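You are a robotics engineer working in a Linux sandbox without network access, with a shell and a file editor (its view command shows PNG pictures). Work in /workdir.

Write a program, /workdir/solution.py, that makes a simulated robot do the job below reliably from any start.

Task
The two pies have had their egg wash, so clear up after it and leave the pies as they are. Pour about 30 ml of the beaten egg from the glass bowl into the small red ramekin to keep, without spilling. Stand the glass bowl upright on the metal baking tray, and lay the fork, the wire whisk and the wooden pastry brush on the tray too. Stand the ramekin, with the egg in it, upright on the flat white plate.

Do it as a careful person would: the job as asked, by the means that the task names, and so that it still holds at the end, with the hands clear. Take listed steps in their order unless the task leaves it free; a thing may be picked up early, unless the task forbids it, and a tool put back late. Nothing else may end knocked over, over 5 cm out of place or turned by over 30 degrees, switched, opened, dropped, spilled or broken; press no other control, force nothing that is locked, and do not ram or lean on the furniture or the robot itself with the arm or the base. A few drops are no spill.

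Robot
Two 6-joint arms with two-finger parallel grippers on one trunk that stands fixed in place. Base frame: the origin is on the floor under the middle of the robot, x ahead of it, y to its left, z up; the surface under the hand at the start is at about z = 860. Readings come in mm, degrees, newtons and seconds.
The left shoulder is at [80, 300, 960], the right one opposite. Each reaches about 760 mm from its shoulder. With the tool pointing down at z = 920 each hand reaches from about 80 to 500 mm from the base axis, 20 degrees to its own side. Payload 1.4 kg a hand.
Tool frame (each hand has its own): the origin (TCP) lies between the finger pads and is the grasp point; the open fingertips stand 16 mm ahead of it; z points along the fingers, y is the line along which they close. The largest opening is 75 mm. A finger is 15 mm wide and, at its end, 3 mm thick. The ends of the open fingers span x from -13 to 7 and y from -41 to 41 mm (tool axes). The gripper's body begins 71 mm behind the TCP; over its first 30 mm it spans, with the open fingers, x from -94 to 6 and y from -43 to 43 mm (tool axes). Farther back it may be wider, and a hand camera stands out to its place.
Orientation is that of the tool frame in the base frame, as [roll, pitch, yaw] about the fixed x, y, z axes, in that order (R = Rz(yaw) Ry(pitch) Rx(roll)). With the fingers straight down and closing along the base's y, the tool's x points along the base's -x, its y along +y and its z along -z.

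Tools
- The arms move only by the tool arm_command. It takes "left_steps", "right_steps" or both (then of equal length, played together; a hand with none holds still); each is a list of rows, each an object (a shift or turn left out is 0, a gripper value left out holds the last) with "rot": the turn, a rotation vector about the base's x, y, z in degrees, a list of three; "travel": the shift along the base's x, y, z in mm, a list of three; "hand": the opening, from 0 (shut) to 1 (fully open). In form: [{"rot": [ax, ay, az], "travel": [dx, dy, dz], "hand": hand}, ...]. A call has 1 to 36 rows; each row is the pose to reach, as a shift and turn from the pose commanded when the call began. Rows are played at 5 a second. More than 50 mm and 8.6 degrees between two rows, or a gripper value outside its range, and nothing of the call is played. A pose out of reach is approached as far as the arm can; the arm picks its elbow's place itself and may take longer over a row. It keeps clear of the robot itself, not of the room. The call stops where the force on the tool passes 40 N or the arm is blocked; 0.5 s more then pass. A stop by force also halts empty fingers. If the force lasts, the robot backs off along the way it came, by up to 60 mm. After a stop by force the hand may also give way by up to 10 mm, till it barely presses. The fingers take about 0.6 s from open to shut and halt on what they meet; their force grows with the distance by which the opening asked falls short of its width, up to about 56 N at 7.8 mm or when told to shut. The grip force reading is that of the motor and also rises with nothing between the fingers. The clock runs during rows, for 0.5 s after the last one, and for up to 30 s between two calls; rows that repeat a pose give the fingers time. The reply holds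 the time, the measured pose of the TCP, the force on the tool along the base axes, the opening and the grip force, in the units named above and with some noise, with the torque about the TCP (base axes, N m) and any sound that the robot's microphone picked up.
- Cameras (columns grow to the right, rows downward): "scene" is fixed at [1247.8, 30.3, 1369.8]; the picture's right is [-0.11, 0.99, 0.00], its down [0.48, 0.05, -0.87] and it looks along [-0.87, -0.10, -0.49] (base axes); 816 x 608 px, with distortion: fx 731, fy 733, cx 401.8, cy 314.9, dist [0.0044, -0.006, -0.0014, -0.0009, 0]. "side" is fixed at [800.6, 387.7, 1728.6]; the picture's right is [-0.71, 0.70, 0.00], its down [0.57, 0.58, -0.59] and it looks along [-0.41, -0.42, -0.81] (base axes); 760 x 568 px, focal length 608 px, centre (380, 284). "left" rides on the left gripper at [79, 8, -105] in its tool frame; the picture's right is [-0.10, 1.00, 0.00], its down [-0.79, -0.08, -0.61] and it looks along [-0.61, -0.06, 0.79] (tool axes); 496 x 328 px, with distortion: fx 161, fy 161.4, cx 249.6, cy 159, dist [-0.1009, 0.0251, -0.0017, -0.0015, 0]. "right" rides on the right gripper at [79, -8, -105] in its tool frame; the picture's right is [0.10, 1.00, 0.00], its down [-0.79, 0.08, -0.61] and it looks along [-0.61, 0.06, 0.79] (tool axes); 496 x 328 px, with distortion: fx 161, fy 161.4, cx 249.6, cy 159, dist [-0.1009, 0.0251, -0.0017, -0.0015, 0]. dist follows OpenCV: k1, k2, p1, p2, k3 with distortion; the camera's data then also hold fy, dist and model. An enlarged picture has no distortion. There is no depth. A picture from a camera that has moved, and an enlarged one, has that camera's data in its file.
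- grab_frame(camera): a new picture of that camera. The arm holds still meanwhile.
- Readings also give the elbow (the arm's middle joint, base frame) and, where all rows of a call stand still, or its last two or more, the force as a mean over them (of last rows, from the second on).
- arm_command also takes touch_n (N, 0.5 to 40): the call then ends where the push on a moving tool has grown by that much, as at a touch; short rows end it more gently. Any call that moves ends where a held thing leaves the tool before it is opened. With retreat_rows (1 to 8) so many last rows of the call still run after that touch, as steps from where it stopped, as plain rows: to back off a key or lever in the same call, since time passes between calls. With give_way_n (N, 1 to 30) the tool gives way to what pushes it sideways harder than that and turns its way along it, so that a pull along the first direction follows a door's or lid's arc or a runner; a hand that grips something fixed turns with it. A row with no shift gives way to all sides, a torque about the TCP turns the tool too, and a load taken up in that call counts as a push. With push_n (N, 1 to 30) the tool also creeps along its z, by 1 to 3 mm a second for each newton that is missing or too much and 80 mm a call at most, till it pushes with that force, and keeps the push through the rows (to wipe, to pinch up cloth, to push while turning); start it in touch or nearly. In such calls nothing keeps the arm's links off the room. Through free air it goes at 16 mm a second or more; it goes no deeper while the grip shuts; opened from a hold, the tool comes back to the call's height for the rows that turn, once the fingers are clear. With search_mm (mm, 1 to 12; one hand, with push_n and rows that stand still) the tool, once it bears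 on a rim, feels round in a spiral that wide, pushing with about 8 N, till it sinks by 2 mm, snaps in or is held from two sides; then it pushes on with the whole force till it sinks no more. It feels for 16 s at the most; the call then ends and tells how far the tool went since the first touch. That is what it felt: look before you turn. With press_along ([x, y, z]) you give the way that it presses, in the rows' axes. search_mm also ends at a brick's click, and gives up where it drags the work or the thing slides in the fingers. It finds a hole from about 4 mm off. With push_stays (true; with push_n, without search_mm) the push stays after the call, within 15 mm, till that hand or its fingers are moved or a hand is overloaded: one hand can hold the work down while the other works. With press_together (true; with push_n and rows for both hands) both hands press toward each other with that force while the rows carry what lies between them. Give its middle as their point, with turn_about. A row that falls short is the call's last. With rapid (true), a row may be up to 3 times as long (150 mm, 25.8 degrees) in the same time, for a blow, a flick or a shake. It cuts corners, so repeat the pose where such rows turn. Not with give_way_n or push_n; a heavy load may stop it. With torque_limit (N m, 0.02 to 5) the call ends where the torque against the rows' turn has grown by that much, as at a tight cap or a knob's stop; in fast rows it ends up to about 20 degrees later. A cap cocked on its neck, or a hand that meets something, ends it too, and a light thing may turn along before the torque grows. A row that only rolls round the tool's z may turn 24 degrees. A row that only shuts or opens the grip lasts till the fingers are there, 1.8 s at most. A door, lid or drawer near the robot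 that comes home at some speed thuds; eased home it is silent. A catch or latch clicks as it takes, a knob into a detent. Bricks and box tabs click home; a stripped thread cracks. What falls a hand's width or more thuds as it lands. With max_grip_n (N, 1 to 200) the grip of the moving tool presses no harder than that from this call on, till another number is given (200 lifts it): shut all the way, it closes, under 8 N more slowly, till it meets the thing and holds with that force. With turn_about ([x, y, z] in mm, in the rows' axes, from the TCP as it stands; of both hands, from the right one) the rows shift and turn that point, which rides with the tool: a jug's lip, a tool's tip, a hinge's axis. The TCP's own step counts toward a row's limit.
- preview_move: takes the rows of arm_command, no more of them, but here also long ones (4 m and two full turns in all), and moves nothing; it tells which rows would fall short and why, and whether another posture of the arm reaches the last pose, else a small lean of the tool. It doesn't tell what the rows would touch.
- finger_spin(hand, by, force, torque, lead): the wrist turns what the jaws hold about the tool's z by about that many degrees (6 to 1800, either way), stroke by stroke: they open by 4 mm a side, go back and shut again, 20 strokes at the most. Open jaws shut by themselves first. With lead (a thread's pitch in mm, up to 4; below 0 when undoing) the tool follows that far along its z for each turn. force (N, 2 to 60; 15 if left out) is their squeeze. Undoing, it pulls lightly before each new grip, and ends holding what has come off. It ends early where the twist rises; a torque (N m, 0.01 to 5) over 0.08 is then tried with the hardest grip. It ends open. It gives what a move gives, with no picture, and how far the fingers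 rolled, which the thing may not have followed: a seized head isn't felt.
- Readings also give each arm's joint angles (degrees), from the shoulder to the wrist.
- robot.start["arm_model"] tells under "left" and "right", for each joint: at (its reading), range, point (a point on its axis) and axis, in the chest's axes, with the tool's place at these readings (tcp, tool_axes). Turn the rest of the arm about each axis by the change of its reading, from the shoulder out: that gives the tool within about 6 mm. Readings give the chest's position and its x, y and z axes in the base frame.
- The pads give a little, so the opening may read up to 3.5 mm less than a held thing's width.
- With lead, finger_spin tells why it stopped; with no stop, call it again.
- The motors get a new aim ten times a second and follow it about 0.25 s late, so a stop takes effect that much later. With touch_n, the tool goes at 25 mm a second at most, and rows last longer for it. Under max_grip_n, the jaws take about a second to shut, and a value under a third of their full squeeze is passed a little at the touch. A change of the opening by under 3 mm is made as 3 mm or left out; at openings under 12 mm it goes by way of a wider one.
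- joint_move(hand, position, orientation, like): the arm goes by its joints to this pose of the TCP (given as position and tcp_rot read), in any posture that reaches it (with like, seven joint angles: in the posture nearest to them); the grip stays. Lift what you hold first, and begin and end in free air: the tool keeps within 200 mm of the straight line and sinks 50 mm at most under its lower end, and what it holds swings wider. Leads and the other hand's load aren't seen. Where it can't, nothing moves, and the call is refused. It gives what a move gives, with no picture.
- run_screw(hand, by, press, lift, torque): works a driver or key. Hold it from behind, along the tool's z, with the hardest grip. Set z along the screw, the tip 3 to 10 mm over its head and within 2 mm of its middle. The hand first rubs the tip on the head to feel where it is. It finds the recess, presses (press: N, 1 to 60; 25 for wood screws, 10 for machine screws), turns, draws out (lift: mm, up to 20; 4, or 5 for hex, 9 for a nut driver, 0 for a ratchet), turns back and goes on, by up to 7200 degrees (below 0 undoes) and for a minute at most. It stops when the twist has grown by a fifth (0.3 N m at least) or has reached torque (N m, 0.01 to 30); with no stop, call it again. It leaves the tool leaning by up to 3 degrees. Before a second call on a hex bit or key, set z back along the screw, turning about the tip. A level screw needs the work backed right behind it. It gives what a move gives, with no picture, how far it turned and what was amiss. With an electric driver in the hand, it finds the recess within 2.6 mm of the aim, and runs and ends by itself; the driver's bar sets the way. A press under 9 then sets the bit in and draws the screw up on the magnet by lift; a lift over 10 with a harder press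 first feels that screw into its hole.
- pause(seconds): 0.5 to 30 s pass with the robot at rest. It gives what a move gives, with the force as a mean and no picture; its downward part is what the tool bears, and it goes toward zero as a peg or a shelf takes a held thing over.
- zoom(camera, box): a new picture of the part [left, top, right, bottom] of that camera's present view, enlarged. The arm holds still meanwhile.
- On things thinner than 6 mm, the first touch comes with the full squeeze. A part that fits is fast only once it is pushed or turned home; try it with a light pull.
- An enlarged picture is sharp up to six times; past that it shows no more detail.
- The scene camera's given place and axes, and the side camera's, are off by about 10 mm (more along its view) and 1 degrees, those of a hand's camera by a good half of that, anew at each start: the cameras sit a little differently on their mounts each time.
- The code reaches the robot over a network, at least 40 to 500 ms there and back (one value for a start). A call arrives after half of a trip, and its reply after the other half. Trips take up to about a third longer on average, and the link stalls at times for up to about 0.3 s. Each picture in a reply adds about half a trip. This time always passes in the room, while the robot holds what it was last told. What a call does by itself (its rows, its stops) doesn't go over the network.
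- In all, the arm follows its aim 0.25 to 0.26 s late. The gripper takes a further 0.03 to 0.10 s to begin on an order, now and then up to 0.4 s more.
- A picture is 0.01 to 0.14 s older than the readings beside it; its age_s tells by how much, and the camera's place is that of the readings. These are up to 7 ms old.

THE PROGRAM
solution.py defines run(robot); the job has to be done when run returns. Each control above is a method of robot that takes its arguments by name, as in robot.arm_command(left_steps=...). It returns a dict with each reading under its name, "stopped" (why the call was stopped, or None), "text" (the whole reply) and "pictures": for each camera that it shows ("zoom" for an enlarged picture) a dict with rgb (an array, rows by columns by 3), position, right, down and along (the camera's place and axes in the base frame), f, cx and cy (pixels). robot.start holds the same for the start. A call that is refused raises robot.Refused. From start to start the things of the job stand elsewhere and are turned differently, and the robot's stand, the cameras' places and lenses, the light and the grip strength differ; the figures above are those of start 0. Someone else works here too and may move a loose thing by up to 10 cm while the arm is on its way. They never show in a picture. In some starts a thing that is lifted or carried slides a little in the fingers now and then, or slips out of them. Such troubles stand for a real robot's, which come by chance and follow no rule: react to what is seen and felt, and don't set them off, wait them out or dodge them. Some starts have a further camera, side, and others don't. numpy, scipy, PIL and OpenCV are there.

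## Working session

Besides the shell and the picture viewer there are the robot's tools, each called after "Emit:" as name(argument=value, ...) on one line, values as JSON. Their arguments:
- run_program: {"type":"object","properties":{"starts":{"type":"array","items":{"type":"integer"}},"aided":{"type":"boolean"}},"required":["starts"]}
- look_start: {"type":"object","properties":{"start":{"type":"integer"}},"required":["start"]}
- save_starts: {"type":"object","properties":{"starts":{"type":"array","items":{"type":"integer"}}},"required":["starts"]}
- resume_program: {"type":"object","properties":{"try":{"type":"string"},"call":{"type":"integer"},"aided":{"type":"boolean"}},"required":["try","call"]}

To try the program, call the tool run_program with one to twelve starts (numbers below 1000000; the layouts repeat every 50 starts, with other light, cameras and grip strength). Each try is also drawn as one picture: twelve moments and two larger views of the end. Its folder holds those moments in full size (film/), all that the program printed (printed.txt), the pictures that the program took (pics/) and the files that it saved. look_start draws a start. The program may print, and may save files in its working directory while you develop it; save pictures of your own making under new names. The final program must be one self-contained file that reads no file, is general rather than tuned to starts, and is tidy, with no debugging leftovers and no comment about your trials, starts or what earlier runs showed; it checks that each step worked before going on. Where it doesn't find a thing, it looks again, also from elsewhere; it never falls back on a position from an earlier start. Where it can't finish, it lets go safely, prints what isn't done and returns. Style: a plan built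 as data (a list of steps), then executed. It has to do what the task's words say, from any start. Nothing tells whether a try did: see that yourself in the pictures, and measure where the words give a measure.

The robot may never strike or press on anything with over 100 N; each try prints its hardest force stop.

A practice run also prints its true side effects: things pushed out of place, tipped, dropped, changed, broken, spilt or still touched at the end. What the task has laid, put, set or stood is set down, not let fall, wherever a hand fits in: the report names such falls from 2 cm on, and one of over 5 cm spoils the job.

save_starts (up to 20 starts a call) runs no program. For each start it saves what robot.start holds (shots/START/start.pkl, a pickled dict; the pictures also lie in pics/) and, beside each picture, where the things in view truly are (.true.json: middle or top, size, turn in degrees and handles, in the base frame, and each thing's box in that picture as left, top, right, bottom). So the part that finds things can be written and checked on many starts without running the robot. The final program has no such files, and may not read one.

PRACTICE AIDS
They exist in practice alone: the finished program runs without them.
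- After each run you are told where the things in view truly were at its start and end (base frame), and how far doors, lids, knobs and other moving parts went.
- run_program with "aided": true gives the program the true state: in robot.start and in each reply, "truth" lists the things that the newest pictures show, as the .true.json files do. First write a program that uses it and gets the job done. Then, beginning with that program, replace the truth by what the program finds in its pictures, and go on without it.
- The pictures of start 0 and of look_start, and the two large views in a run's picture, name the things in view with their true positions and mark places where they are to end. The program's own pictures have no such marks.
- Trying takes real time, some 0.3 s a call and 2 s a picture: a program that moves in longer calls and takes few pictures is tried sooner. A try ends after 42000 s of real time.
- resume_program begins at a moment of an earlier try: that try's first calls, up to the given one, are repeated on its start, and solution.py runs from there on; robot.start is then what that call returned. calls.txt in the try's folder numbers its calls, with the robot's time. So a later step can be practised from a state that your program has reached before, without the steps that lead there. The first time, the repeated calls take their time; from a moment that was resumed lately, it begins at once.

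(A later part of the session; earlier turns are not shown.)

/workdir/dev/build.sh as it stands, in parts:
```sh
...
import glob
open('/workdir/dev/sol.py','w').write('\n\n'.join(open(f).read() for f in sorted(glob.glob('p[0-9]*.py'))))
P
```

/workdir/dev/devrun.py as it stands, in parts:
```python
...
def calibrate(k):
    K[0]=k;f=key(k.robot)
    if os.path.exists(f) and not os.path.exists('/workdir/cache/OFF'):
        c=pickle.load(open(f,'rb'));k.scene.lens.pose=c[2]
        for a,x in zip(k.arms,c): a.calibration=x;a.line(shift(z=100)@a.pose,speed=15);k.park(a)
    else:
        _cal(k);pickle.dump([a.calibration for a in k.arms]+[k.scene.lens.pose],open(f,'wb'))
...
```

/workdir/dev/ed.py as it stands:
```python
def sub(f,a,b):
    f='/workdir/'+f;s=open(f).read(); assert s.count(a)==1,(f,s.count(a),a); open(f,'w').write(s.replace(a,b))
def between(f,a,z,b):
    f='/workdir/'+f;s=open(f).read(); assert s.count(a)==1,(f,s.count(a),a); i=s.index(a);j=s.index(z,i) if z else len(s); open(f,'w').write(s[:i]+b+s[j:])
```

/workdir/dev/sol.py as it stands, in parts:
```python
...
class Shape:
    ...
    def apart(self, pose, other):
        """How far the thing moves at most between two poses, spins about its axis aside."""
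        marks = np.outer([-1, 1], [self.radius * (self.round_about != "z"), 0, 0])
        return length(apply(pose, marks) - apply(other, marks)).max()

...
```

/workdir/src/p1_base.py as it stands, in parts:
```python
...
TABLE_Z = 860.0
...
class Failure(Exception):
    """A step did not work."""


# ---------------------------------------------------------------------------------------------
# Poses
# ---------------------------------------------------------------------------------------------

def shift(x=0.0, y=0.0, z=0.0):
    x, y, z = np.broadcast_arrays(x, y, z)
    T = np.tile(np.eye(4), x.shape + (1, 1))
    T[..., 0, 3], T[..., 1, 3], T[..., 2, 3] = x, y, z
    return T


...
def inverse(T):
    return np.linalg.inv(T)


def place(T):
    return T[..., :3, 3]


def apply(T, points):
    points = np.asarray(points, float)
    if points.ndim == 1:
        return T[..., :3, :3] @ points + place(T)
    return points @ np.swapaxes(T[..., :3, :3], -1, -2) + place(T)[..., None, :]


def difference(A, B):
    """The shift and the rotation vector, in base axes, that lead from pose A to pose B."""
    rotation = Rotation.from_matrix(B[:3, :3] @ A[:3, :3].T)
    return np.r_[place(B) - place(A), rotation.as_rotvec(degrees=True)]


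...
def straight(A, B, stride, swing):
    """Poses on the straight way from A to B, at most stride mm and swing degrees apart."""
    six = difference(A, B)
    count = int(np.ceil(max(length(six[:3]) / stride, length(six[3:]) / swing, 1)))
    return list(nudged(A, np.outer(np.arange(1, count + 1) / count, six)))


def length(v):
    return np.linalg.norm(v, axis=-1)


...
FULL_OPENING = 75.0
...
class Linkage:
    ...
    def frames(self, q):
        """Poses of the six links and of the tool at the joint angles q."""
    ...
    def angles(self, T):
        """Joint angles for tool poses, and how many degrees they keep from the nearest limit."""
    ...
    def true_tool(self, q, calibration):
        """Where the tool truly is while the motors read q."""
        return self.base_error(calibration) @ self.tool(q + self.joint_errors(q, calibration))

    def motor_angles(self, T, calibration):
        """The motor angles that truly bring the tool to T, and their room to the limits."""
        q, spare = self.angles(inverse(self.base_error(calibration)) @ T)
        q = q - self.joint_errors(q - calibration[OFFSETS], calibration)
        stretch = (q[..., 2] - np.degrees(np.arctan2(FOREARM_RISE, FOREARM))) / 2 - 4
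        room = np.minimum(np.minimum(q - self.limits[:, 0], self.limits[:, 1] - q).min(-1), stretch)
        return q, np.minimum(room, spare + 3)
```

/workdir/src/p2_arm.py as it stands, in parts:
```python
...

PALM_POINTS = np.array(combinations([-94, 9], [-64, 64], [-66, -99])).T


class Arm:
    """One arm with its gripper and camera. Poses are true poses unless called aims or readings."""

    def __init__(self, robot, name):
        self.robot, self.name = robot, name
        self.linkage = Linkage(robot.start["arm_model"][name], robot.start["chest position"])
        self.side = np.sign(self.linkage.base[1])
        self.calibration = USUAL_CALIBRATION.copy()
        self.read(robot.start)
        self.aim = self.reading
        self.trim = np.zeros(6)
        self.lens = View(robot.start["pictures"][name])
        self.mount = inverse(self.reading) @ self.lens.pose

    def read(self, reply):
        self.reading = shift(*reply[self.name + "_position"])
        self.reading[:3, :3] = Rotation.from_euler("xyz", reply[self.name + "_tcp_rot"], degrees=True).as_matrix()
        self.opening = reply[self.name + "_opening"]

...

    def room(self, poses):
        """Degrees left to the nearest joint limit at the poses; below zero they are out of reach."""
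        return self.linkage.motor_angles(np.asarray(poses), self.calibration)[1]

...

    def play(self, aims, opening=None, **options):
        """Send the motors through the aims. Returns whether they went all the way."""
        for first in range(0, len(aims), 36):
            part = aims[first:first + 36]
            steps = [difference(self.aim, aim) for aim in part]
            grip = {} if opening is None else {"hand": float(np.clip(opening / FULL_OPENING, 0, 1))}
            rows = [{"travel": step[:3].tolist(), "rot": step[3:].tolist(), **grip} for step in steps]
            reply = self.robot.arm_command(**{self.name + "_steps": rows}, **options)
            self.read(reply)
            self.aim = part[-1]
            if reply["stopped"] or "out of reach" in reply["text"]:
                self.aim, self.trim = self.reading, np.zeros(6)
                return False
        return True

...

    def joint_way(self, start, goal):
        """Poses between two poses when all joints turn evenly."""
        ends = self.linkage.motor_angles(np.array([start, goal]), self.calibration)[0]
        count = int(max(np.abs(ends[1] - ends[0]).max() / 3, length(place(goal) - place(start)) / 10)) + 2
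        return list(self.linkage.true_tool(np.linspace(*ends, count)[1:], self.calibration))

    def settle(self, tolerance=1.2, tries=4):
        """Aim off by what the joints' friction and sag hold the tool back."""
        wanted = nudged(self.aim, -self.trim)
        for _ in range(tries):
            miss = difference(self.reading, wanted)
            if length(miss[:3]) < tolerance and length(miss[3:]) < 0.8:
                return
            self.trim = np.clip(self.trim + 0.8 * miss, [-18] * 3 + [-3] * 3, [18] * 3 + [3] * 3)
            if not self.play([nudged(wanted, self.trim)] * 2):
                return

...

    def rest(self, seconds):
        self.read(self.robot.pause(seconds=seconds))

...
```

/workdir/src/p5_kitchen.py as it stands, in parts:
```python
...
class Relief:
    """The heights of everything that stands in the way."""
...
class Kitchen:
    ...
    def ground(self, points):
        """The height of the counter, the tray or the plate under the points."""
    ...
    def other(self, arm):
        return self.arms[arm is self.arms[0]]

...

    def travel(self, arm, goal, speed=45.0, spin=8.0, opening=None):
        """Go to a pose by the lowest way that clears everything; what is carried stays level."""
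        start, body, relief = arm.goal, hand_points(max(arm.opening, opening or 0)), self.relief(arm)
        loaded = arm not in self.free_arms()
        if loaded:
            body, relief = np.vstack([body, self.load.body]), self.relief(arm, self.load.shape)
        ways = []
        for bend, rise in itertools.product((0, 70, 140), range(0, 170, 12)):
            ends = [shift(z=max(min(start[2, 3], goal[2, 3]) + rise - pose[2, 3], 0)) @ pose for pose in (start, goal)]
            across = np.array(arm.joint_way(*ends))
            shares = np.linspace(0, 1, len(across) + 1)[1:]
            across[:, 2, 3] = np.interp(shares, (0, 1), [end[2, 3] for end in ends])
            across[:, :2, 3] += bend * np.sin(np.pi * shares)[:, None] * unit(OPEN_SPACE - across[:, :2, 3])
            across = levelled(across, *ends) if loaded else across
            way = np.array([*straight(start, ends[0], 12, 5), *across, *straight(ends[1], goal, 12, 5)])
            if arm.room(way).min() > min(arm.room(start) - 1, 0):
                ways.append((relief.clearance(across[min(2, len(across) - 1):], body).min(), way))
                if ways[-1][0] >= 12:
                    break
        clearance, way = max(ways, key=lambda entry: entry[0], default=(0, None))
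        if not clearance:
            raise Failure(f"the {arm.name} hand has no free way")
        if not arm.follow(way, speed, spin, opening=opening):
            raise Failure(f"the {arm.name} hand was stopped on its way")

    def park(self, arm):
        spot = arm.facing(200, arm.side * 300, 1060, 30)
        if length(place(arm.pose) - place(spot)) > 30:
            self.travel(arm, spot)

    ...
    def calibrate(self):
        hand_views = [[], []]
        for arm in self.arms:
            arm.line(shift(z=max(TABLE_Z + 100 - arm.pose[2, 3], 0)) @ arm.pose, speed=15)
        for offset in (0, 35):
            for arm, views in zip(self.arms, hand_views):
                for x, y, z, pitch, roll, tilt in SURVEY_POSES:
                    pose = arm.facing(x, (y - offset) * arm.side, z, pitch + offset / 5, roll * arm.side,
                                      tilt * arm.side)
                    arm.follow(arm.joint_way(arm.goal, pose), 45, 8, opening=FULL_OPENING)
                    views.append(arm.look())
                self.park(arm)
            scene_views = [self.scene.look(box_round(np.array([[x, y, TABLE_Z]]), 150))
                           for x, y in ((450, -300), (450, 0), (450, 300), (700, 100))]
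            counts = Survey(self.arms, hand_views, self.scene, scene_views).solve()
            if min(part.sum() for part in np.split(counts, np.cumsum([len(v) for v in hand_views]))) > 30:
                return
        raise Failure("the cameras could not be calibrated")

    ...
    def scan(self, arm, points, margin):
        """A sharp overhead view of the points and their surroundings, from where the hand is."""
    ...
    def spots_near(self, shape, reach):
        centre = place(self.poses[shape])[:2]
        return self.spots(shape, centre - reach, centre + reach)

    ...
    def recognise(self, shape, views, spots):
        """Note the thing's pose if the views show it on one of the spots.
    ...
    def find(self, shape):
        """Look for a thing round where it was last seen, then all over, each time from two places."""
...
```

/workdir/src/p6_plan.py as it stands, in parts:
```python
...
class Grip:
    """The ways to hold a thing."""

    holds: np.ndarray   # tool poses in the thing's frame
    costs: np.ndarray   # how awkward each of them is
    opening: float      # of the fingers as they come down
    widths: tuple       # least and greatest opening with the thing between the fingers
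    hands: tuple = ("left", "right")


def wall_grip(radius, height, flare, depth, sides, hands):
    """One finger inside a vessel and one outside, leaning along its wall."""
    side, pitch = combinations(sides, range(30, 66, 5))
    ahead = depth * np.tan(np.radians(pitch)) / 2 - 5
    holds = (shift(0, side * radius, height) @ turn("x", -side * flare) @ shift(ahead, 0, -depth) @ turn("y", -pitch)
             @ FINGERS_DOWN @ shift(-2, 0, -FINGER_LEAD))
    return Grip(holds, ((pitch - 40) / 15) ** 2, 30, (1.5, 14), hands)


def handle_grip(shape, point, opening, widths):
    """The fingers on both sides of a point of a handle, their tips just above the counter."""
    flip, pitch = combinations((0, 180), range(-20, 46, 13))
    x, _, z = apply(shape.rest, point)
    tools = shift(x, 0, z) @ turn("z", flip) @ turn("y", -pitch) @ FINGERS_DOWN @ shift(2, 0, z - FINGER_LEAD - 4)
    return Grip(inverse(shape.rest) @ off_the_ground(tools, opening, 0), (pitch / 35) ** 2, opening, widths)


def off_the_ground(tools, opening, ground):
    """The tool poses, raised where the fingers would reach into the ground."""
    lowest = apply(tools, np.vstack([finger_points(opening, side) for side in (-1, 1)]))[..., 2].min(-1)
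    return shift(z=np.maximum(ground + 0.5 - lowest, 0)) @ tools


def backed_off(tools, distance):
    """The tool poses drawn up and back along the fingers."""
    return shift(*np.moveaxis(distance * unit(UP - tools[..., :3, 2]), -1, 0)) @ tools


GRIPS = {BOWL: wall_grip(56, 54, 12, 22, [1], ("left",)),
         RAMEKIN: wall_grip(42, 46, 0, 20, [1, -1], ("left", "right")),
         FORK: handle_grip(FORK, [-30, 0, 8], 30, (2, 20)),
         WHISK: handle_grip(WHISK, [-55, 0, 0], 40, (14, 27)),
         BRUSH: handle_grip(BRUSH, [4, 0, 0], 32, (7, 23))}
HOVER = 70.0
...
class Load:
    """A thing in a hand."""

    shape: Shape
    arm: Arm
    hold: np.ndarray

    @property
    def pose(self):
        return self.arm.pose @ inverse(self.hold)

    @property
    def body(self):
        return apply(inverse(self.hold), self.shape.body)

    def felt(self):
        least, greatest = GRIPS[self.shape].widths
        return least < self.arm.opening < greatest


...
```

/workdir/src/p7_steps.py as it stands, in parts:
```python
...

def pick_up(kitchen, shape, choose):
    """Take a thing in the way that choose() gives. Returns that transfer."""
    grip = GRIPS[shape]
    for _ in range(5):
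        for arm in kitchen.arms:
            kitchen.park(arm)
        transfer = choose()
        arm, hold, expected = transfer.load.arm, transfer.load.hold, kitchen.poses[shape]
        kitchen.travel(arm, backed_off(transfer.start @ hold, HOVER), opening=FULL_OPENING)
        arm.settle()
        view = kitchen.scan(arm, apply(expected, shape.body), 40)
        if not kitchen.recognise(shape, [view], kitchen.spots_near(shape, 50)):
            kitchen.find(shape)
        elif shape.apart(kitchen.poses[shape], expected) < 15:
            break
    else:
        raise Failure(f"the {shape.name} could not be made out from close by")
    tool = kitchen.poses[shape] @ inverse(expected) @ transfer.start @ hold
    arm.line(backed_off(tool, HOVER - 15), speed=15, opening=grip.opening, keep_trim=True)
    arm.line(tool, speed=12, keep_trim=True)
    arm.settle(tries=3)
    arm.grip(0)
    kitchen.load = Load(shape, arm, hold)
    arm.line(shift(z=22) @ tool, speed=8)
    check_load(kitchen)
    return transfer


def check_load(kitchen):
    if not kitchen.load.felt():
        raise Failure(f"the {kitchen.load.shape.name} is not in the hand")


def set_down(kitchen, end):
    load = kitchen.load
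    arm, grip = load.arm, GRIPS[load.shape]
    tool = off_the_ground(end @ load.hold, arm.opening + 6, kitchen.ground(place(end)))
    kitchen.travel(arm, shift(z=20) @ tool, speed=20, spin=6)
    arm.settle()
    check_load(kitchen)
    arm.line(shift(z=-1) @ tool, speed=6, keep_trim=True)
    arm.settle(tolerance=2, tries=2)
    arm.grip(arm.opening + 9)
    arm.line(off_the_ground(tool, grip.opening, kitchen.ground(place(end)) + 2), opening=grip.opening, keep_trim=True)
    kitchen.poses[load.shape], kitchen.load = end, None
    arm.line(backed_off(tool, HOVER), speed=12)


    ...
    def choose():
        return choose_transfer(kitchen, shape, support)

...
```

View /workdir/view/m.jpg

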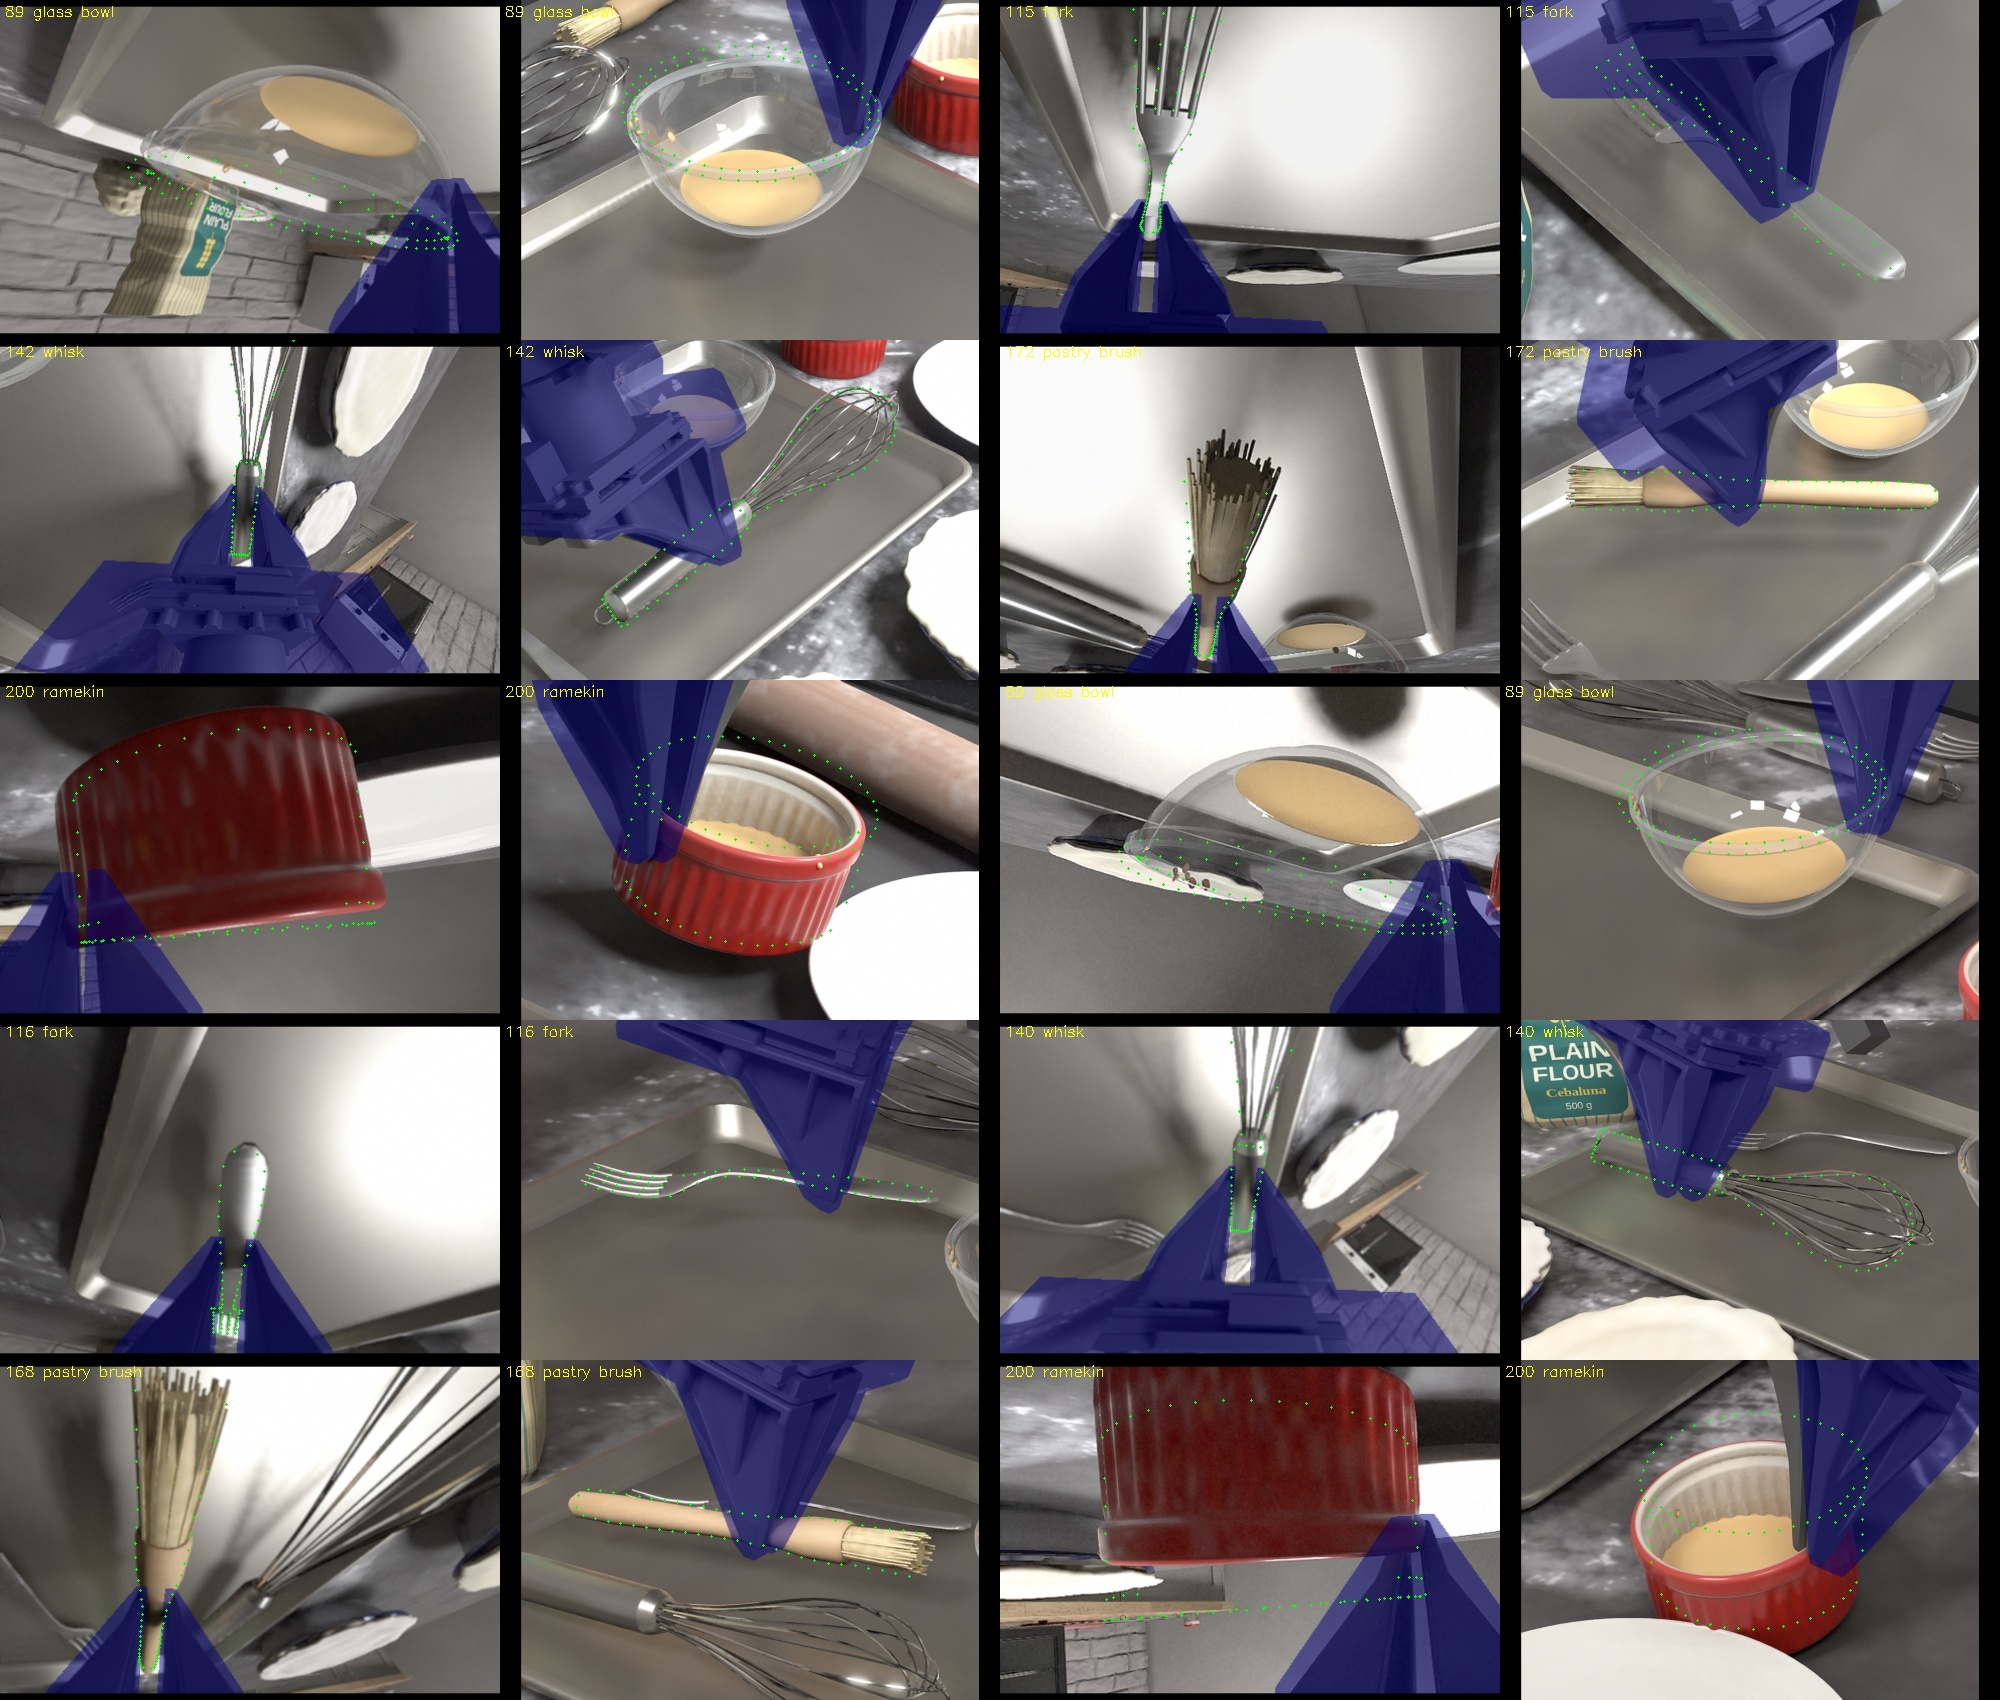

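```bash
cd /workdir && python3 - <<'P'
import sys,re; sys.path.insert(0,'/workdir/dev')
from ed import *
f='src/p2_arm.py'
sub(f,"""[-66, -99])).T

""","""[-66, -99])).T

# Degrees by which each motor trails its aim through friction, and gives way for each N m of load.
JOINT_FRICTION = np.array([0.27, 0.5, 0.45, 0.35, 0.27, 0.3])
JOINT_GIVE = np.array([0.72, 0.72, 0.72, 5.7, 5.7, 5.7])

""")
sub(f,"""        self.aim = self.reading
        self.trim = np.zeros(6)
""","""        self.stay()
        self.weight, self.weight_at = 0.0, np.zeros(3)
""")
between(f,"    @property\n    def pose(self):","    def room(self",'''    def stay(self):
        """Take the present posture as the wanted one."""
        self.aim, self.wanted, self.lead = self.reading, self.angles, np.zeros(6)

    @property
    def pose(self):
        return self.linkage.true_tool(self.angles, self.calibration)

    @property
    def goal(self):
        """The pose that the arm was last sent to."""
        return self.linkage.true_tool(self.wanted, self.calibration)

    def joints(self):
        """Points along the arm from its shoulder to its gripper."""
        return [place(frame) for frame in self.linkage.frames(self.angles)[1:5]] + [apply(self.pose, [-44, 0, -110])]

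''')
sub(f,'''        self.opening = reply[''','''        self.angles = self.linkage.angles(self.reading)[0]
        self.opening = reply[''')
between(f,"    def play(self","    def joint_way(self",'''    def aim_for(self, angles):
        """Want these motor angles next. Returns the aim that makes up for friction and load."""
        self.lead = np.where(angles == self.wanted, self.lead,
                             np.clip(self.lead + 2 * (angles - self.wanted), -JOINT_FRICTION, JOINT_FRICTION))
        self.wanted = angles
        heights = apply(self.linkage.tool(angles + np.degrees(1e-3) * np.eye(7, 6)), self.weight_at)[:, 2]
        return self.linkage.tool(angles + self.lead + JOINT_GIVE * self.weight * (heights[:6] - heights[6]))

    def play(self, aims, opening=None):
        """Send the motors through the aims."""
        aims = [aim for pair in zip([self.aim, *aims], aims) for aim in straight(*pair, 49, 8.4)]
        grip = {} if opening is None else {"hand": float(np.clip(opening / FULL_OPENING, 0, 1))}
        for first in range(0, len(aims), 36):
            part = aims[first:first + 36]
            steps = [difference(self.aim, aim) for aim in part]
            rows = [{"travel": step[:3].tolist(), "rot": step[3:].tolist(), **grip} for step in steps]
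            reply = self.robot.arm_command(**{self.name + "_steps": rows})
            self.read(reply)
            self.aim = part[-1]
            if reply["stopped"] or "out of reach" in reply["text"]:
                self.stay()
                raise Stopped(f"the {self.name} hand was stopped on its way")

    def follow(self, poses, speed=30.0, spin=6.5, opening=None):
        """Glide along closely spaced poses, easing in and out; speed and spin are per row."""
        way = np.vstack([self.wanted, self.linkage.motor_angles(np.array(poses), self.calibration)[0]])
        legs = [difference(*pair) for pair in zip([self.goal, *poses], poses)]
        marks = np.cumsum([0] + [max(length(leg[:3]) / speed, length(leg[3:]) / spin, 1e-6) for leg in legs])
        count = int(np.ceil(marks[-1])) + (3 if marks[-1] > 1 else 1)
        pace = np.minimum(1, np.minimum(np.arange(count) + 1, count - np.arange(count)) / 4)
        rows = [np.interp(np.cumsum(pace) / pace.sum() * marks[-1], marks, joint) for joint in way.T]
        self.play([self.aim_for(angles) for angles in np.transpose(rows)], opening)

    def line(self, goal, speed=30.0, spin=6.5, opening=None):
        self.follow(straight(self.goal, goal, 15, 5), speed, spin, opening)

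''')
between(f,"    def settle(self","    def rest(self",'''    def settle(self, tolerance=1.5, tries=3):
        """Aim further off by what the joints are still held back."""
        for _ in range(tries):
            miss, short = difference(self.pose, self.goal), self.wanted - self.angles
            if length(miss[:3]) < tolerance and length(miss[3:]) < 1:
                return
            unstuck = np.clip(self.lead + short, np.minimum(self.lead, -JOINT_FRICTION),
                              np.maximum(self.lead, JOINT_FRICTION))
            self.lead = np.clip(unstuck + 0.8 * short, -1.5, 1.5)
            self.play([self.aim_for(self.wanted)] * 2)

    def grip(self, opening):
        self.play([self.aim] * 3, opening)

''')
sub('src/p1_base.py','''    """A step did not work."""
''','''    """A step did not work."""


class Stopped(Failure):
    """A move ended short."""
''')
f='src/p5_kitchen.py'
sub(f,'''        if not arm.follow(way, speed, spin, opening=opening):
            raise Failure(f"the {arm.name} hand was stopped on its way")
''','''        arm.follow(way, speed, spin, opening)
''')
sub(f,"speed=45.0, spin=8.0","speed=42.0, spin=7.5")
sub(f,"if ways[-1][0] >= 12:","if ways[-1][0] == Relief.MARGINS[-1]:")
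sub(f,"45, 8, opening=FULL_OPENING","42, 7.5, FULL_OPENING")
sub(f,"""        for arm in self.arms:
            arm.line(shift(z=max(TABLE_Z + 100 - arm.pose[2, 3], 0)) @ arm.pose, speed=15)
""","""        for arm in self.arms:
            self.rise(arm, TABLE_Z + 100)
""")
sub(f,"    def park(self, arm):",'''    def rise(self, arm, z):
        """Go straight up to a height, as far as the arm reaches."""
        way = np.array(straight(arm.goal, shift(z=max(z - arm.goal[2, 3], 0)) @ arm.goal, 5, 5))
        way = way[np.minimum.accumulate(arm.room(way)) > 2]
        if len(way):
            arm.follow(way, speed=15)

    def park(self, arm):''')
sub('dev/devrun.py',"a.line(shift(z=100)@a.pose,speed=15)","k.rise(a,960)")
f='src/p6_plan.py'
sub(f,'''    hands: tuple = ("left", "right")
''','''    weight: float       # of the thing, in newtons
    hands: tuple = ("left", "right")
''')
sub(f,"depth, sides, hands):","depth, weight, sides, hands):")
sub(f,"(1.5, 14), hands)","(1.5, 14), weight, hands)")
sub(f,"opening, widths):","opening, widths, weight):")
sub(f,'''    return Grip(inverse(shape.rest) @ off_the_ground(tools, opening, 0), (pitch / 35) ** 2, opening, widths)''','''    return Grip(inverse(shape.rest) @ off_the_ground(tools, opening, 0), (pitch / 35) ** 2, opening, widths, weight)''')
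sub(f,"12, 22, [1]","12, 22, 1.9, [1]");sub(f,"0, 20, [1, -1]","0, 23, 2.6, [1, -1]")
sub(f,"(2, 20))","(2, 20), 0.3)");sub(f,"(14, 27))","(14, 27), 0.7)");sub(f,"(7, 23))","(7, 23), 0.2)")
f='src/p7_steps.py'
between(f,"def pick_up(","def check_load(",'''def approach(kitchen, transfer):
    """Bring the open hand close over a thing, looking at it twice on the way down.

    Returns the tool pose that takes it, or None if it is no longer where it was."""
    shape, arm = transfer.load.shape, transfer.load.arm
    expected, tool = kitchen.poses[shape], transfer.start @ transfer.load.hold
    kitchen.travel(arm, backed_off(tool, HOVER), opening=FULL_OPENING)
    for distance in (HOVER, HOVER / 2):
        arm.line(backed_off(tool, distance), speed=12)
        view = kitchen.scan(arm, apply(expected, shape.body), 40)
        if not kitchen.recognise(shape, [view], kitchen.spots_near(shape, 50)):
            arm.line(backed_off(tool, HOVER), speed=12)
            kitchen.find(shape)
            return None
        if shape.apart(kitchen.poses[shape], expected) > 15:
            arm.line(backed_off(tool, HOVER), speed=12)
            return None
        tool = kitchen.poses[shape] @ inverse(expected) @ transfer.start @ transfer.load.hold
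    return tool


def pick_up(kitchen, shape, choose):
    """Take a thing in the way that choose() gives. Returns that transfer."""
    for _ in range(5):
        transfer = choose()
        load, arm, grip = transfer.load, transfer.load.arm, GRIPS[shape]
        kitchen.park(kitchen.other(arm))
        tool = approach(kitchen, transfer)
        if tool is not None:
            break
    else:
        raise Failure(f"the {shape.name} could not be made out from close by")
    arm.line(backed_off(tool, HOVER / 2 - 3), speed=5, opening=grip.opening)
    arm.line(tool, speed=8)
    arm.settle()
    arm.grip(0)
    kitchen.load = load
    arm.weight, arm.weight_at = grip.weight * load.felt(), load.body.mean(0)
    arm.line(shift(z=18) @ tool, speed=6)
    arm.settle(tolerance=3)
    check_load(kitchen)
    return transfer


''')
between(f,"    arm.line(shift(z=-1) @ tool","    kitchen.poses[load.shape], kitchen.load = end",'''    arm.line(shift(z=-1) @ tool, speed=6)
    arm.weight = 0.0
    arm.line(shift(z=-2) @ tool)
    arm.grip(arm.opening + 9)
    arm.line(off_the_ground(tool, grip.opening, kitchen.ground(place(end)) + 2), opening=grip.opening)
''')
s=open(f).read().replace(", keep_trim=True","");open(f,'w').write(s)
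P
grep -n "trim\|true_pose" src/*; bash dev/build.sh; cd dev; python3 -c "import exp_all"; cat > /workdir/dev/n.sh <<'P'
#!/usr/bin/env bash
pat=${2:-"LOW|WRONG|!!|FAIL|POURED|Error|PRINT"}
for d in /workdir/runs/$1*; do echo "== $(basename $d)"; grep -E "$pat" $d/notes.txt | sed 's/np.float..//g; s/ F None//; s/\.0,/,/g; s/\.0\]/]/g'"; s/'//g" | cut -c1-${3:-150}; done
P
```

```text
(no output)
```

Emit:
run_program(starts=[0,2,3,5], aided=true)

```text
start 0: the program ran to its end; ended at 303 s after 200 calls; force stops 0; side effects: none; picture: runs/015_start0/film.png
truly, at the start (base frame, mm): glass bowl middle [421.0, 217.0, 887.0], turned 90.0 degrees; ramekin middle [530.0, 120.0, 883.0], turned 90.0 degrees; baking sheet top [580.0, -150.0, 864.0], turned 90.0 degrees; fork middle [320.0, -127.0, 866.0], turned 83.0 degrees; whisk middle [390.0, -150.0, 887.0], turned 90.0 degrees; pastry brush middle [321.0, 101.0, 869.0], turned -87.0 degrees; side plate middle [700.0, 160.0, 870.0], turned 90.0 degrees; flour bag middle [577.0, -421.0, 946.0], turned 134.0 degrees; rolling pin middle [609.0, 330.0, 881.0], turned -15.0 degrees; baking tray middle [580.0, -150.0, 869.0], turned 90.0 degrees; dough ball middle [538.0, -533.0, 884.0]; pastry trimmings middle [662.0, -506.0, 876.0]
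truly, at the end (base frame, mm): glass bowl middle [528.0, -40.0, 891.0], turned 132.0 degrees; ramekin middle [689.0, 159.0, 889.0], turned 149.0 degrees; baking sheet top [580.0, -150.0, 864.0], turned 90.0 degrees; fork middle [594.0, -207.0, 870.0], turned 30.0 degrees; whisk middle [579.0, -125.0, 891.0], turned 44.0 degrees; pastry brush middle [572.0, -291.0, 873.0], turned 180.0 degrees; side plate middle [700.0, 160.0, 870.0], turned 90.0 degrees; flour bag middle [577.0, -421.0, 946.0], turned 134.0 degrees; dough ball middle [538.0, -533.0, 884.0]; rolling pin middle [609.0, 330.0, 881.0], turned -15.0 degrees

start 2: the program ran to its end; ended at 295 s after 194 calls; force stops 0; side effects: none; picture: runs/015_start2/film.png
truly, at the start (base frame, mm): glass bowl middle [391.0, 293.0, 887.0], turned 176.0 degrees; ramekin middle [508.0, 135.0, 883.0], turned -26.0 degrees; baking sheet top [620.0, -152.0, 864.0], turned -89.0 degrees; fork middle [352.0, -92.0, 866.0], turned -90.0 degrees; whisk middle [440.0, -150.0, 887.0], turned 90.0 degrees; pastry brush middle [371.0, 101.0, 869.0], turned -87.0 degrees; side plate middle [750.0, 160.0, 870.0], turned 90.0 degrees; rolling pin middle [659.0, 330.0, 881.0], turned -15.0 degrees; flour bag middle [627.0, -421.0, 946.0], turned 134.0 degrees; baking tray middle [620.0, -152.0, 869.0], turned -89.0 degrees; dough ball middle [588.0, -533.0, 884.0]; frying pan middle [721.0, 645.0, 903.0], turned 70.0 degrees; pastry trimmings middle [712.0, -506.0, 876.0]
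truly, at the end (base frame, mm): glass bowl middle [561.0, -32.0, 891.0], turned 157.0 degrees; ramekin middle [550.0, 93.0, 883.0], turned -88.0 degrees; baking sheet top [620.0, -152.0, 864.0], turned -90.0 degrees; fork middle [607.0, -206.0, 870.0], turned 92.0 degrees; whisk middle [671.0, -164.0, 889.0], turned 89.0 degrees; pastry brush middle [562.0, -215.0, 873.0], turned 103.0 degrees; side plate middle [750.0, 160.0, 870.0], turned 90.0 degrees; baking tray middle [620.0, -152.0, 869.0], turned -90.0 degrees; rolling pin middle [659.0, 330.0, 881.0], turned -15.0 degrees; meat pie middle [870.0, -70.0, 881.0], turned 90.0 degrees
lay
    raise Stopped(f"the {self.name} hand was stopped on its way")
sol.Stopped: the left hand was stopped on its way

start 3: the program ran to its end; ended at 351 s after 204 calls; force stops 0; side effects: none; picture: runs/015_start3/film.png
truly, at the start (base frame, mm): glass bowl middle [421.0, 217.0, 887.0], turned 90.0 degrees; ramekin middle [538.0, 143.0, 883.0], turned 4.0 degrees; baking sheet top [580.0, -150.0, 864.0], turned 90.0 degrees; fork middle [320.0, -135.0, 866.0], turned 90.0 degrees; whisk middle [382.0, -177.0, 887.0], turned -87.0 degrees; pastry brush middle [321.0, 101.0, 869.0], turned -87.0 degrees; side plate middle [700.0, 160.0, 870.0], turned 90.0 degrees; flour bag middle [577.0, -421.0, 946.0], turned 134.0 degrees; rolling pin middle [609.0, 330.0, 881.0], turned -15.0 degrees; baking tray middle [580.0, -150.0, 869.0], turned 90.0 degrees; dough ball middle [538.0, -533.0, 884.0]; pastry trimmings middle [662.0, -506.0, 876.0]
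truly, at the end (base frame, mm): glass bowl middle [532.0, -32.0, 891.0], turned 134.0 degrees; ramekin middle [697.0, 159.0, 889.0], turned 6.0 degrees; baking sheet top [580.0, -150.0, 864.0], turned 90.0 degrees; fork middle [526.0, -229.0, 870.0], turned -60.0 degrees; whisk middle [644.0, -174.0, 889.0], turned 88.0 degrees; pastry brush middle [592.0, -217.0, 873.0], turned 104.0 degrees; side plate middle [700.0, 160.0, 870.0], turned 90.0 degrees; flour bag middle [577.0, -421.0, 946.0], turned 134.0 degrees

start 5: the program ran to its end; ended at 314 s after 210 calls; force stops 0; side effects: none; picture: runs/015_start5/film.png
truly, at the start (base frame, mm): glass bowl middle [421.0, 267.0, 887.0], turned 90.0 degrees; ramekin middle [530.0, 170.0, 883.0], turned 90.0 degrees; baking sheet top [580.0, -100.0, 864.0], turned 90.0 degrees; fork middle [324.0, -66.0, 866.0], turned -99.0 degrees; whisk middle [390.0, -100.0, 887.0], turned 90.0 degrees; pastry brush middle [321.0, 151.0, 869.0], turned -87.0 degrees; side plate middle [700.0, 210.0, 870.0], turned 90.0 degrees; flour bag middle [577.0, -371.0, 946.0], turned 134.0 degrees; rolling pin middle [609.0, 380.0, 881.0], turned -15.0 degrees; dough ball middle [538.0, -483.0, 884.0]; baking tray middle [580.0, -100.0, 869.0], turned 90.0 degrees; pastry trimmings middle [662.0, -456.0, 876.0]; frying pan middle [671.0, 695.0, 903.0], turned 70.0 degrees; meat pie middle [820.0, -220.0, 881.0], turned 90.0 degrees
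truly, at the end (base frame, mm): glass bowl middle [525.0, -3.0, 891.0], turned 58.0 degrees; ramekin middle [703.0, 206.0, 889.0], turned 139.0 degrees; baking sheet top [580.0, -100.0, 864.0], turned 90.0 degrees; fork middle [600.0, -242.0, 870.0], turned -179.0 degrees; whisk middle [643.0, -75.0, 889.0], turned 88.0 degrees; pastry brush middle [549.0, -145.0, 873.0], turned -135.0 degrees; side plate middle [700.0, 210.0, 870.0], turned 90.0 degrees; flour bag middle [577.0, -371.0, 946.0], turned 134.0 degrees; dough ball middle [538.0, -483.0, 884.0]
```

```bash
cd /workdir && bash dev/n.sh 015; bash dev/n.sh 015_start3 "move|check"; bash dev/n.sh 015_start[05] "move.*ramekin"
```

```text
== 015_start0
[20] search whisk 2 hand 11160 [0.52, 0.49, 0.45] LOW [ 387.4 -141.9  879.6] 91 err 6  16s
[116] search whisk 1 hand 400 [0.45, 0.32, 0.31] LOW [ 385.9 -138.3  879.6] 91 err 7  0s
[120] search whisk 1 hand 400 [0.42, 0.35, 0.33] LOW [ 385.6 -137.8  879.6] 91 err 8  0s
[179] search ramekin 1 hand 420 [0.39, 0.22] LOW [524.9 123.7 860. ] 0 err 3  0s
[195] POURED 30.3
[197] search fork 1 scene 64 [0.54, 0.26, 0.23] LOW [ 594.2 -198.4  864. ] 29 err 6  0s
[198] search whisk 1 scene 64 [0.5, 0.35, 0.28] LOW [ 570.3 -123.2  883.6] 46 err 7  0s
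== 015_start2
[20] search rolling pin 3 scene 5952 [0.47, 0.47, 0.45]  [737.5 314.8 881. ] 165 err 71 WRONG 11s
[20] search whisk 2 hand 11160 [0.49, 0.44, 0.43] LOW [ 448.9 -146.7  879.6] 91 err 3  15s
[32] search glass bowl 1 hand 400 [0.35, 0.27, 0.27] LOW [401.8 295.1 860. ] 0 err 2  0s
[125] search whisk 1 hand 400 [0.5, 0.44, 0.42] LOW [ 450.9 -146.3  879.6] 91 err 4  0s
[177] search ramekin 1 hand 400 [0.34, 0.25] LOW [518.5 135.7 860. ] 0 err 1  0s
[184] search ramekin 1 hand 400 [0.33, 0.26, 0.21] LOW [519.7 137.9 860. ] 0 err 3  0s
[194] !! arm_command stopped in row 7 (left hand): the held thing left the tool; the commanded pose is now the measured one []
[194] FAILURE the left hand was stopped on its way
    sol.run(robot);k=K[0];note(POURED %.1f%k.egg_poured)
== 015_start3
[121] search whisk 1 hand 400 [0.41, 0.32, 0.31] LOW [ 392.4 -176.2  879.6] -86 err 4  0s
[124] search whisk 1 hand 400 [0.41, 0.34, 0.31] LOW [ 384.2 -165.8  879.6] -85 err 17 WRONG 0s
[145] search pastry brush 1 hand 420 [0.65, 0.63, 0.54]  [332.1  83.5 868.6] -86 err 18 WRONG 0s
[182] search ramekin 1 hand 400 [0.38, 0.24, 0.17] LOW [549.2 144.6 860. ] 0 err 2  0s
[199] POURED 29.5
[202] search whisk 1 scene 64 [0.53, 0.34, 0.33]  [ 661.1 -176.6  883.6] 91 err 16 WRONG 0s
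== 015_start5
[20] search baking tray 3 scene 5952 [0.54, 0.54, 0.43]  [ 598.  -101.3  860. ] 89 err 18 WRONG 13s
[20] search plate 3 scene 23808 [0.63, 0.34, 0.29]  [715.4 209.2 860. ] 0 err 15 WRONG 3s
[20] search glass bowl 2 hand 11160 [0.22, 0.13, 0.11] LOW [436.9 267.4 860. ] 0 err 0  4s
[124] search whisk 1 hand 420 [0.47, 0.4, 0.34] LOW [406.8 -98.8 879.6] 90 err 2  0s
[127] search whisk 1 hand 400 [0.44, 0.37, 0.34] LOW [407.  -97.9 879.6] 91 err 3  0s
[205] POURED 30.6
[207] search fork 1 scene 72 [0.63, 0.36, 0.3] LOW [ 611.  -243.1  864. ] 180 err 6  0s
== 015_start3
[39]    move7 glass bowl open 4.9 lag [-1.9 -1.5 -2.1] F [-0.3, -0.7, -4.1] lean 1 (err, [13, -2, 6], tilt, 2, z, 898.0)
[42]    check glass bowl open 4.9 lag [-1.1  1.2 -0.1] lean 0 (err, [13, -2, 6], tilt, 2, z, 899.0)
[43]    move14 glass bowl open 4.9 lag [-1.5  0.5  0.2] F [-6.4, 0.3, -4.2] lean 1 (err, [12, -4, 5], tilt, 2, z, 948.0)
[44]    move5 glass bowl open 4.9 lag [-2.   0.4 -0.9] F [-0.7, 0.2, 0] lean 1 (err, [12, -4, 5], tilt, 2, z, 937.0)
[47]    check glass bowl open 4.9 lag [-0.7  0.1 -1. ] lean 0 (err, [13, -3, 4], tilt, 2, z, 937.0)
[50]    move14 glass bowl open 4.9 lag [-2.   0.3 -4.9] F [1.7, 0.2, -2.4] lean 32 (err, [11, -5, 4], tilt, 34, z, 943.0)
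[54]    move24 glass bowl open 4.9 lag [-0.4  0.4 -2.4] F [4.8, -1.7, -0.7] lean 46 (err, [11, -6, 2], tilt, 48, z, 950.0)
[56]    move19 glass bowl open 4.6 lag [-0.9  0.4  3.4] F [-3.3, -1, -1.7] lean 0 (err, [10, -1, 6], tilt, 4, z, 940.0)
[63]    check glass bowl open 4.6 lag [ 0.3 -0.3 -2. ] lean 0 (err, [11, -1, 6], tilt, 4, z, 935.0)
[66]    move17 glass bowl open 4.6 lag [-0.5 -0.5 -2.6] F [5.3, -1.3, 0.2] lean 40 (err, [9, -5, 3], tilt, 42, z, 947.0)
[70]    move15 glass bowl open 4.6 lag [-0.8 -0.3 -2.5] F [3.2, -1.4, -1.6] lean 48 (err, [8, -6, 3], tilt, 50, z, 950.0)
[72]    move20 glass bowl open 4.6 lag [-1.1  0.7  1.1] F [-4.5, -0.8, -1.1] lean 0 (err, [10, -1, 5], tilt, 4, z, 938.0)
[79]    check glass bowl open 4.6 lag [-0.8 -0.7 -0.8] lean 0 (err, [11, -1, 6], tilt, 4, z, 936.0)
[83]    move19 glass bowl open 4.6 lag [-1.6 -1.1 -5.3] F [6.5, -5.8, -0.9] lean 0 (err, [12, -2, 6], tilt, 4, z, 900.0)
[86]    check glass bowl open 4.6 lag [0.8 0.1 1. ] lean 0 (err, [13, -2, 7], tilt, 4, z, 906.0)
[87]    move7 glass bowl open 4.6 lag [ 2.9 -2.1  5.8] F [0.6, 1.6, -0.6] lean 2 (err, [12, -1, 5], tilt, 3, z, 893.0)
[89]    move3 glass bowl open 13.5 lag [ 2.2 -1.7  6.5] F [3.5, -4.2, 2.7] lean 2 (err, [10, -3, 7], tilt, 0, z, 891.0)
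[104]    move7 fork open 13.2 lag [-0.7 -0.5 -2. ] F [0, -0.8, -3.7] lean 0 (err, [12, 2, -1], tilt, 0, z, 883.0)
[106]    check fork open 13.2 lag [-0.7 -0.5 -2. ] lean 0 (err, [12, 2, -1], tilt, 0, z, 883.0)
[107]    move32 fork open 13.2 lag [ 0.3 -0.9  1.5] F [5.7, 1.9, 1.6] lean 0 (err, [15, -2, -1], tilt, 0, z, 892.0)
[110]    check fork open 13.2 lag [-0.9 -0.1  0.7] lean 0 (err, [15, 0, -0], tilt, 1, z, 891.0)
[111]    move7 fork open 13.2 lag [0.4 0.2 1. ] F [3.2, 1, 2.2] lean 0 (err, [14, 0, 0], tilt, 0, z, 870.0)
[113]    move3 fork open 22.4 lag [0.8 0.4 0.3] F [0.6, 0.1, 2] lean 0 (err, [15, 1, -2], tilt, 0, z, 870.0)
[128]    move7 whisk open 19.2 lag [-1.4  1.  -2. ] F [1.1, -0.9, -3] lean 4 (err, [11, -0, -8], tilt, 1, z, 904.0)
[130]    check whisk open 19.2 lag [-1.4  1.  -2. ] lean 4 (err, [11, -0, -8], tilt, 1, z, 904.0)
[132]    move40 whisk open 19.2 lag [1.2 0.5 0.6] F [5.4, 0.8, 0.3] lean 30 (err, [18, 0, -4], tilt, 26, z, 912.0)
[134]    check whisk open 19.2 lag [1.2 0.5 0.6] lean 30 (err, [18, 0, -4], tilt, 26, z, 912.0)
[135]    move7 whisk open 19.2 lag [ 0.5 -0.1 -0. ] F [-13.4, -2.3, -2.6] lean 30 (err, [18, 1, -6], tilt, 26, z, 892.0)
[137]    move3 whisk open 28.1 lag [ 2.4 -0.5  2.1] F [-2.7, -0.7, 1.1] lean 31 (err, [21, 1, -3], tilt, 30, z, 890.0)
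[155]    move7 pastry brush open 12.4 lag [ 0.   0.3 -2.9] F [0.3, 0.5, -2.1] lean 1 (err, [11, -3, -0], tilt, 18, z, 884.0)
[157]    check pastry brush open 12.4 lag [ 0.   0.3 -2.9] lean 1 (err, [11, -3, -0], tilt, 18, z, 884.0)
[159]    move37 pastry brush open 12.4 lag [-0.3 -0.9 -1.8] F [5.7, 1.3, 0.3] lean 15 (err, [12, 4, -0], tilt, 3, z, 893.0)
[162]    check pastry brush open 12.4 lag [-0.4  0.3 -0.6] lean 15 (err, [13, 6, -0], tilt, 3, z, 894.0)
[163]    move7 pastry brush open 12.4 lag [ 0.6 -0.1  0. ] F [7.1, 1.3, 2] lean 15 (err, [13, 4, -1], tilt, 3, z, 874.0)
[165]    move3 pastry brush open 21.3 lag [4.6 0.9 2.2] F [6.1, 1.2, 2] lean 16 (err, [8, 3, 2], tilt, 54, z, 873.0)
[187]    move7 ramekin open 7.6 lag [ 0.6 -1.9 -1.6] F [-0.6, -0.5, -4.6] lean 1 (err, [16, -2, 4], tilt, 3, z, 896.0)
[189]    check ramekin open 7.6 lag [ 0.6 -1.9 -1.6] lean 1 (err, [16, -2, 4], tilt, 3, z, 896.0)
[190]    move13 ramekin open 7.6 lag [0.2 0.5 5.6] F [7.6, -2, 0.7] lean 1 (err, [13, 4, 5], tilt, 3, z, 913.0)
[193]    check ramekin open 7.6 lag [0.  0.2 0.6] lean 0 (err, [12, 3, 6], tilt, 3, z, 907.0)
[194]    move7 ramekin open 7.6 lag [ 4.1 -0.9  4.1] F [8.4, -1.4, -0.5] lean 1 (err, [13, 3, 5], tilt, 3, z, 891.0)
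[196]    move3 ramekin open 16.5 lag [ 2.5 -0.5  2.9] F [-0.5, 0, 0.2] lean 1 (err, [12, 2, 4], tilt, 0, z, 889.0)
== 015_start0
[183]    move7 ramekin open 7.3 lag [ 0.9 -2.  -0.3] F [-0.7, 0, -3.7] lean 0 (err, [-1, 2, 4], tilt, 4, z, 897.0)
[186]    move15 ramekin open 7.3 lag [ 1.3 -2.3  0.2] F [6.9, -1, 0] lean 1 (err, [1, 8, 3], tilt, 4, z, 909.0)
[190]    move7 ramekin open 7.3 lag [ 4.4 -0.8  3.7] F [13.6, -3.1, -0.1] lean 1 (err, [1, 9, 4], tilt, 3, z, 891.0)
[192]    move3 ramekin open 16.2 lag [ 0.2 -0.5  2.2] F [-0.9, 0.5, 0.2] lean 1 (err, [1, 9, 4], tilt, 0, z, 889.0)
== 015_start5
[191]    move7 ramekin open 8.1 lag [-0.7 -1.6 -1. ] F [-2.7, 0, -5.3] lean 0 (err, [23, -3, 5], tilt, 5, z, 895.0)
[194]    move15 ramekin open 7.0 lag [ 0.8 -0.7  4. ] F [3.2, 0.6, -0.8] lean 0 (err, [16, 0, 6], tilt, 9, z, 910.0)
[200]    move7 ramekin open 7.0 lag [ 6.8 -1.1  8.8] F [9.4, -0.4, 1.2] lean 2 (err, [19, 1, 4], tilt, 10, z, 896.0)
[202]    move3 ramekin open 15.9 lag [ 2.2 -0.6  6.1] F [-8.1, 1.7, -0.6] lean 1 (err, [14, 2, 7], tilt, 0, z, 889.0)
```

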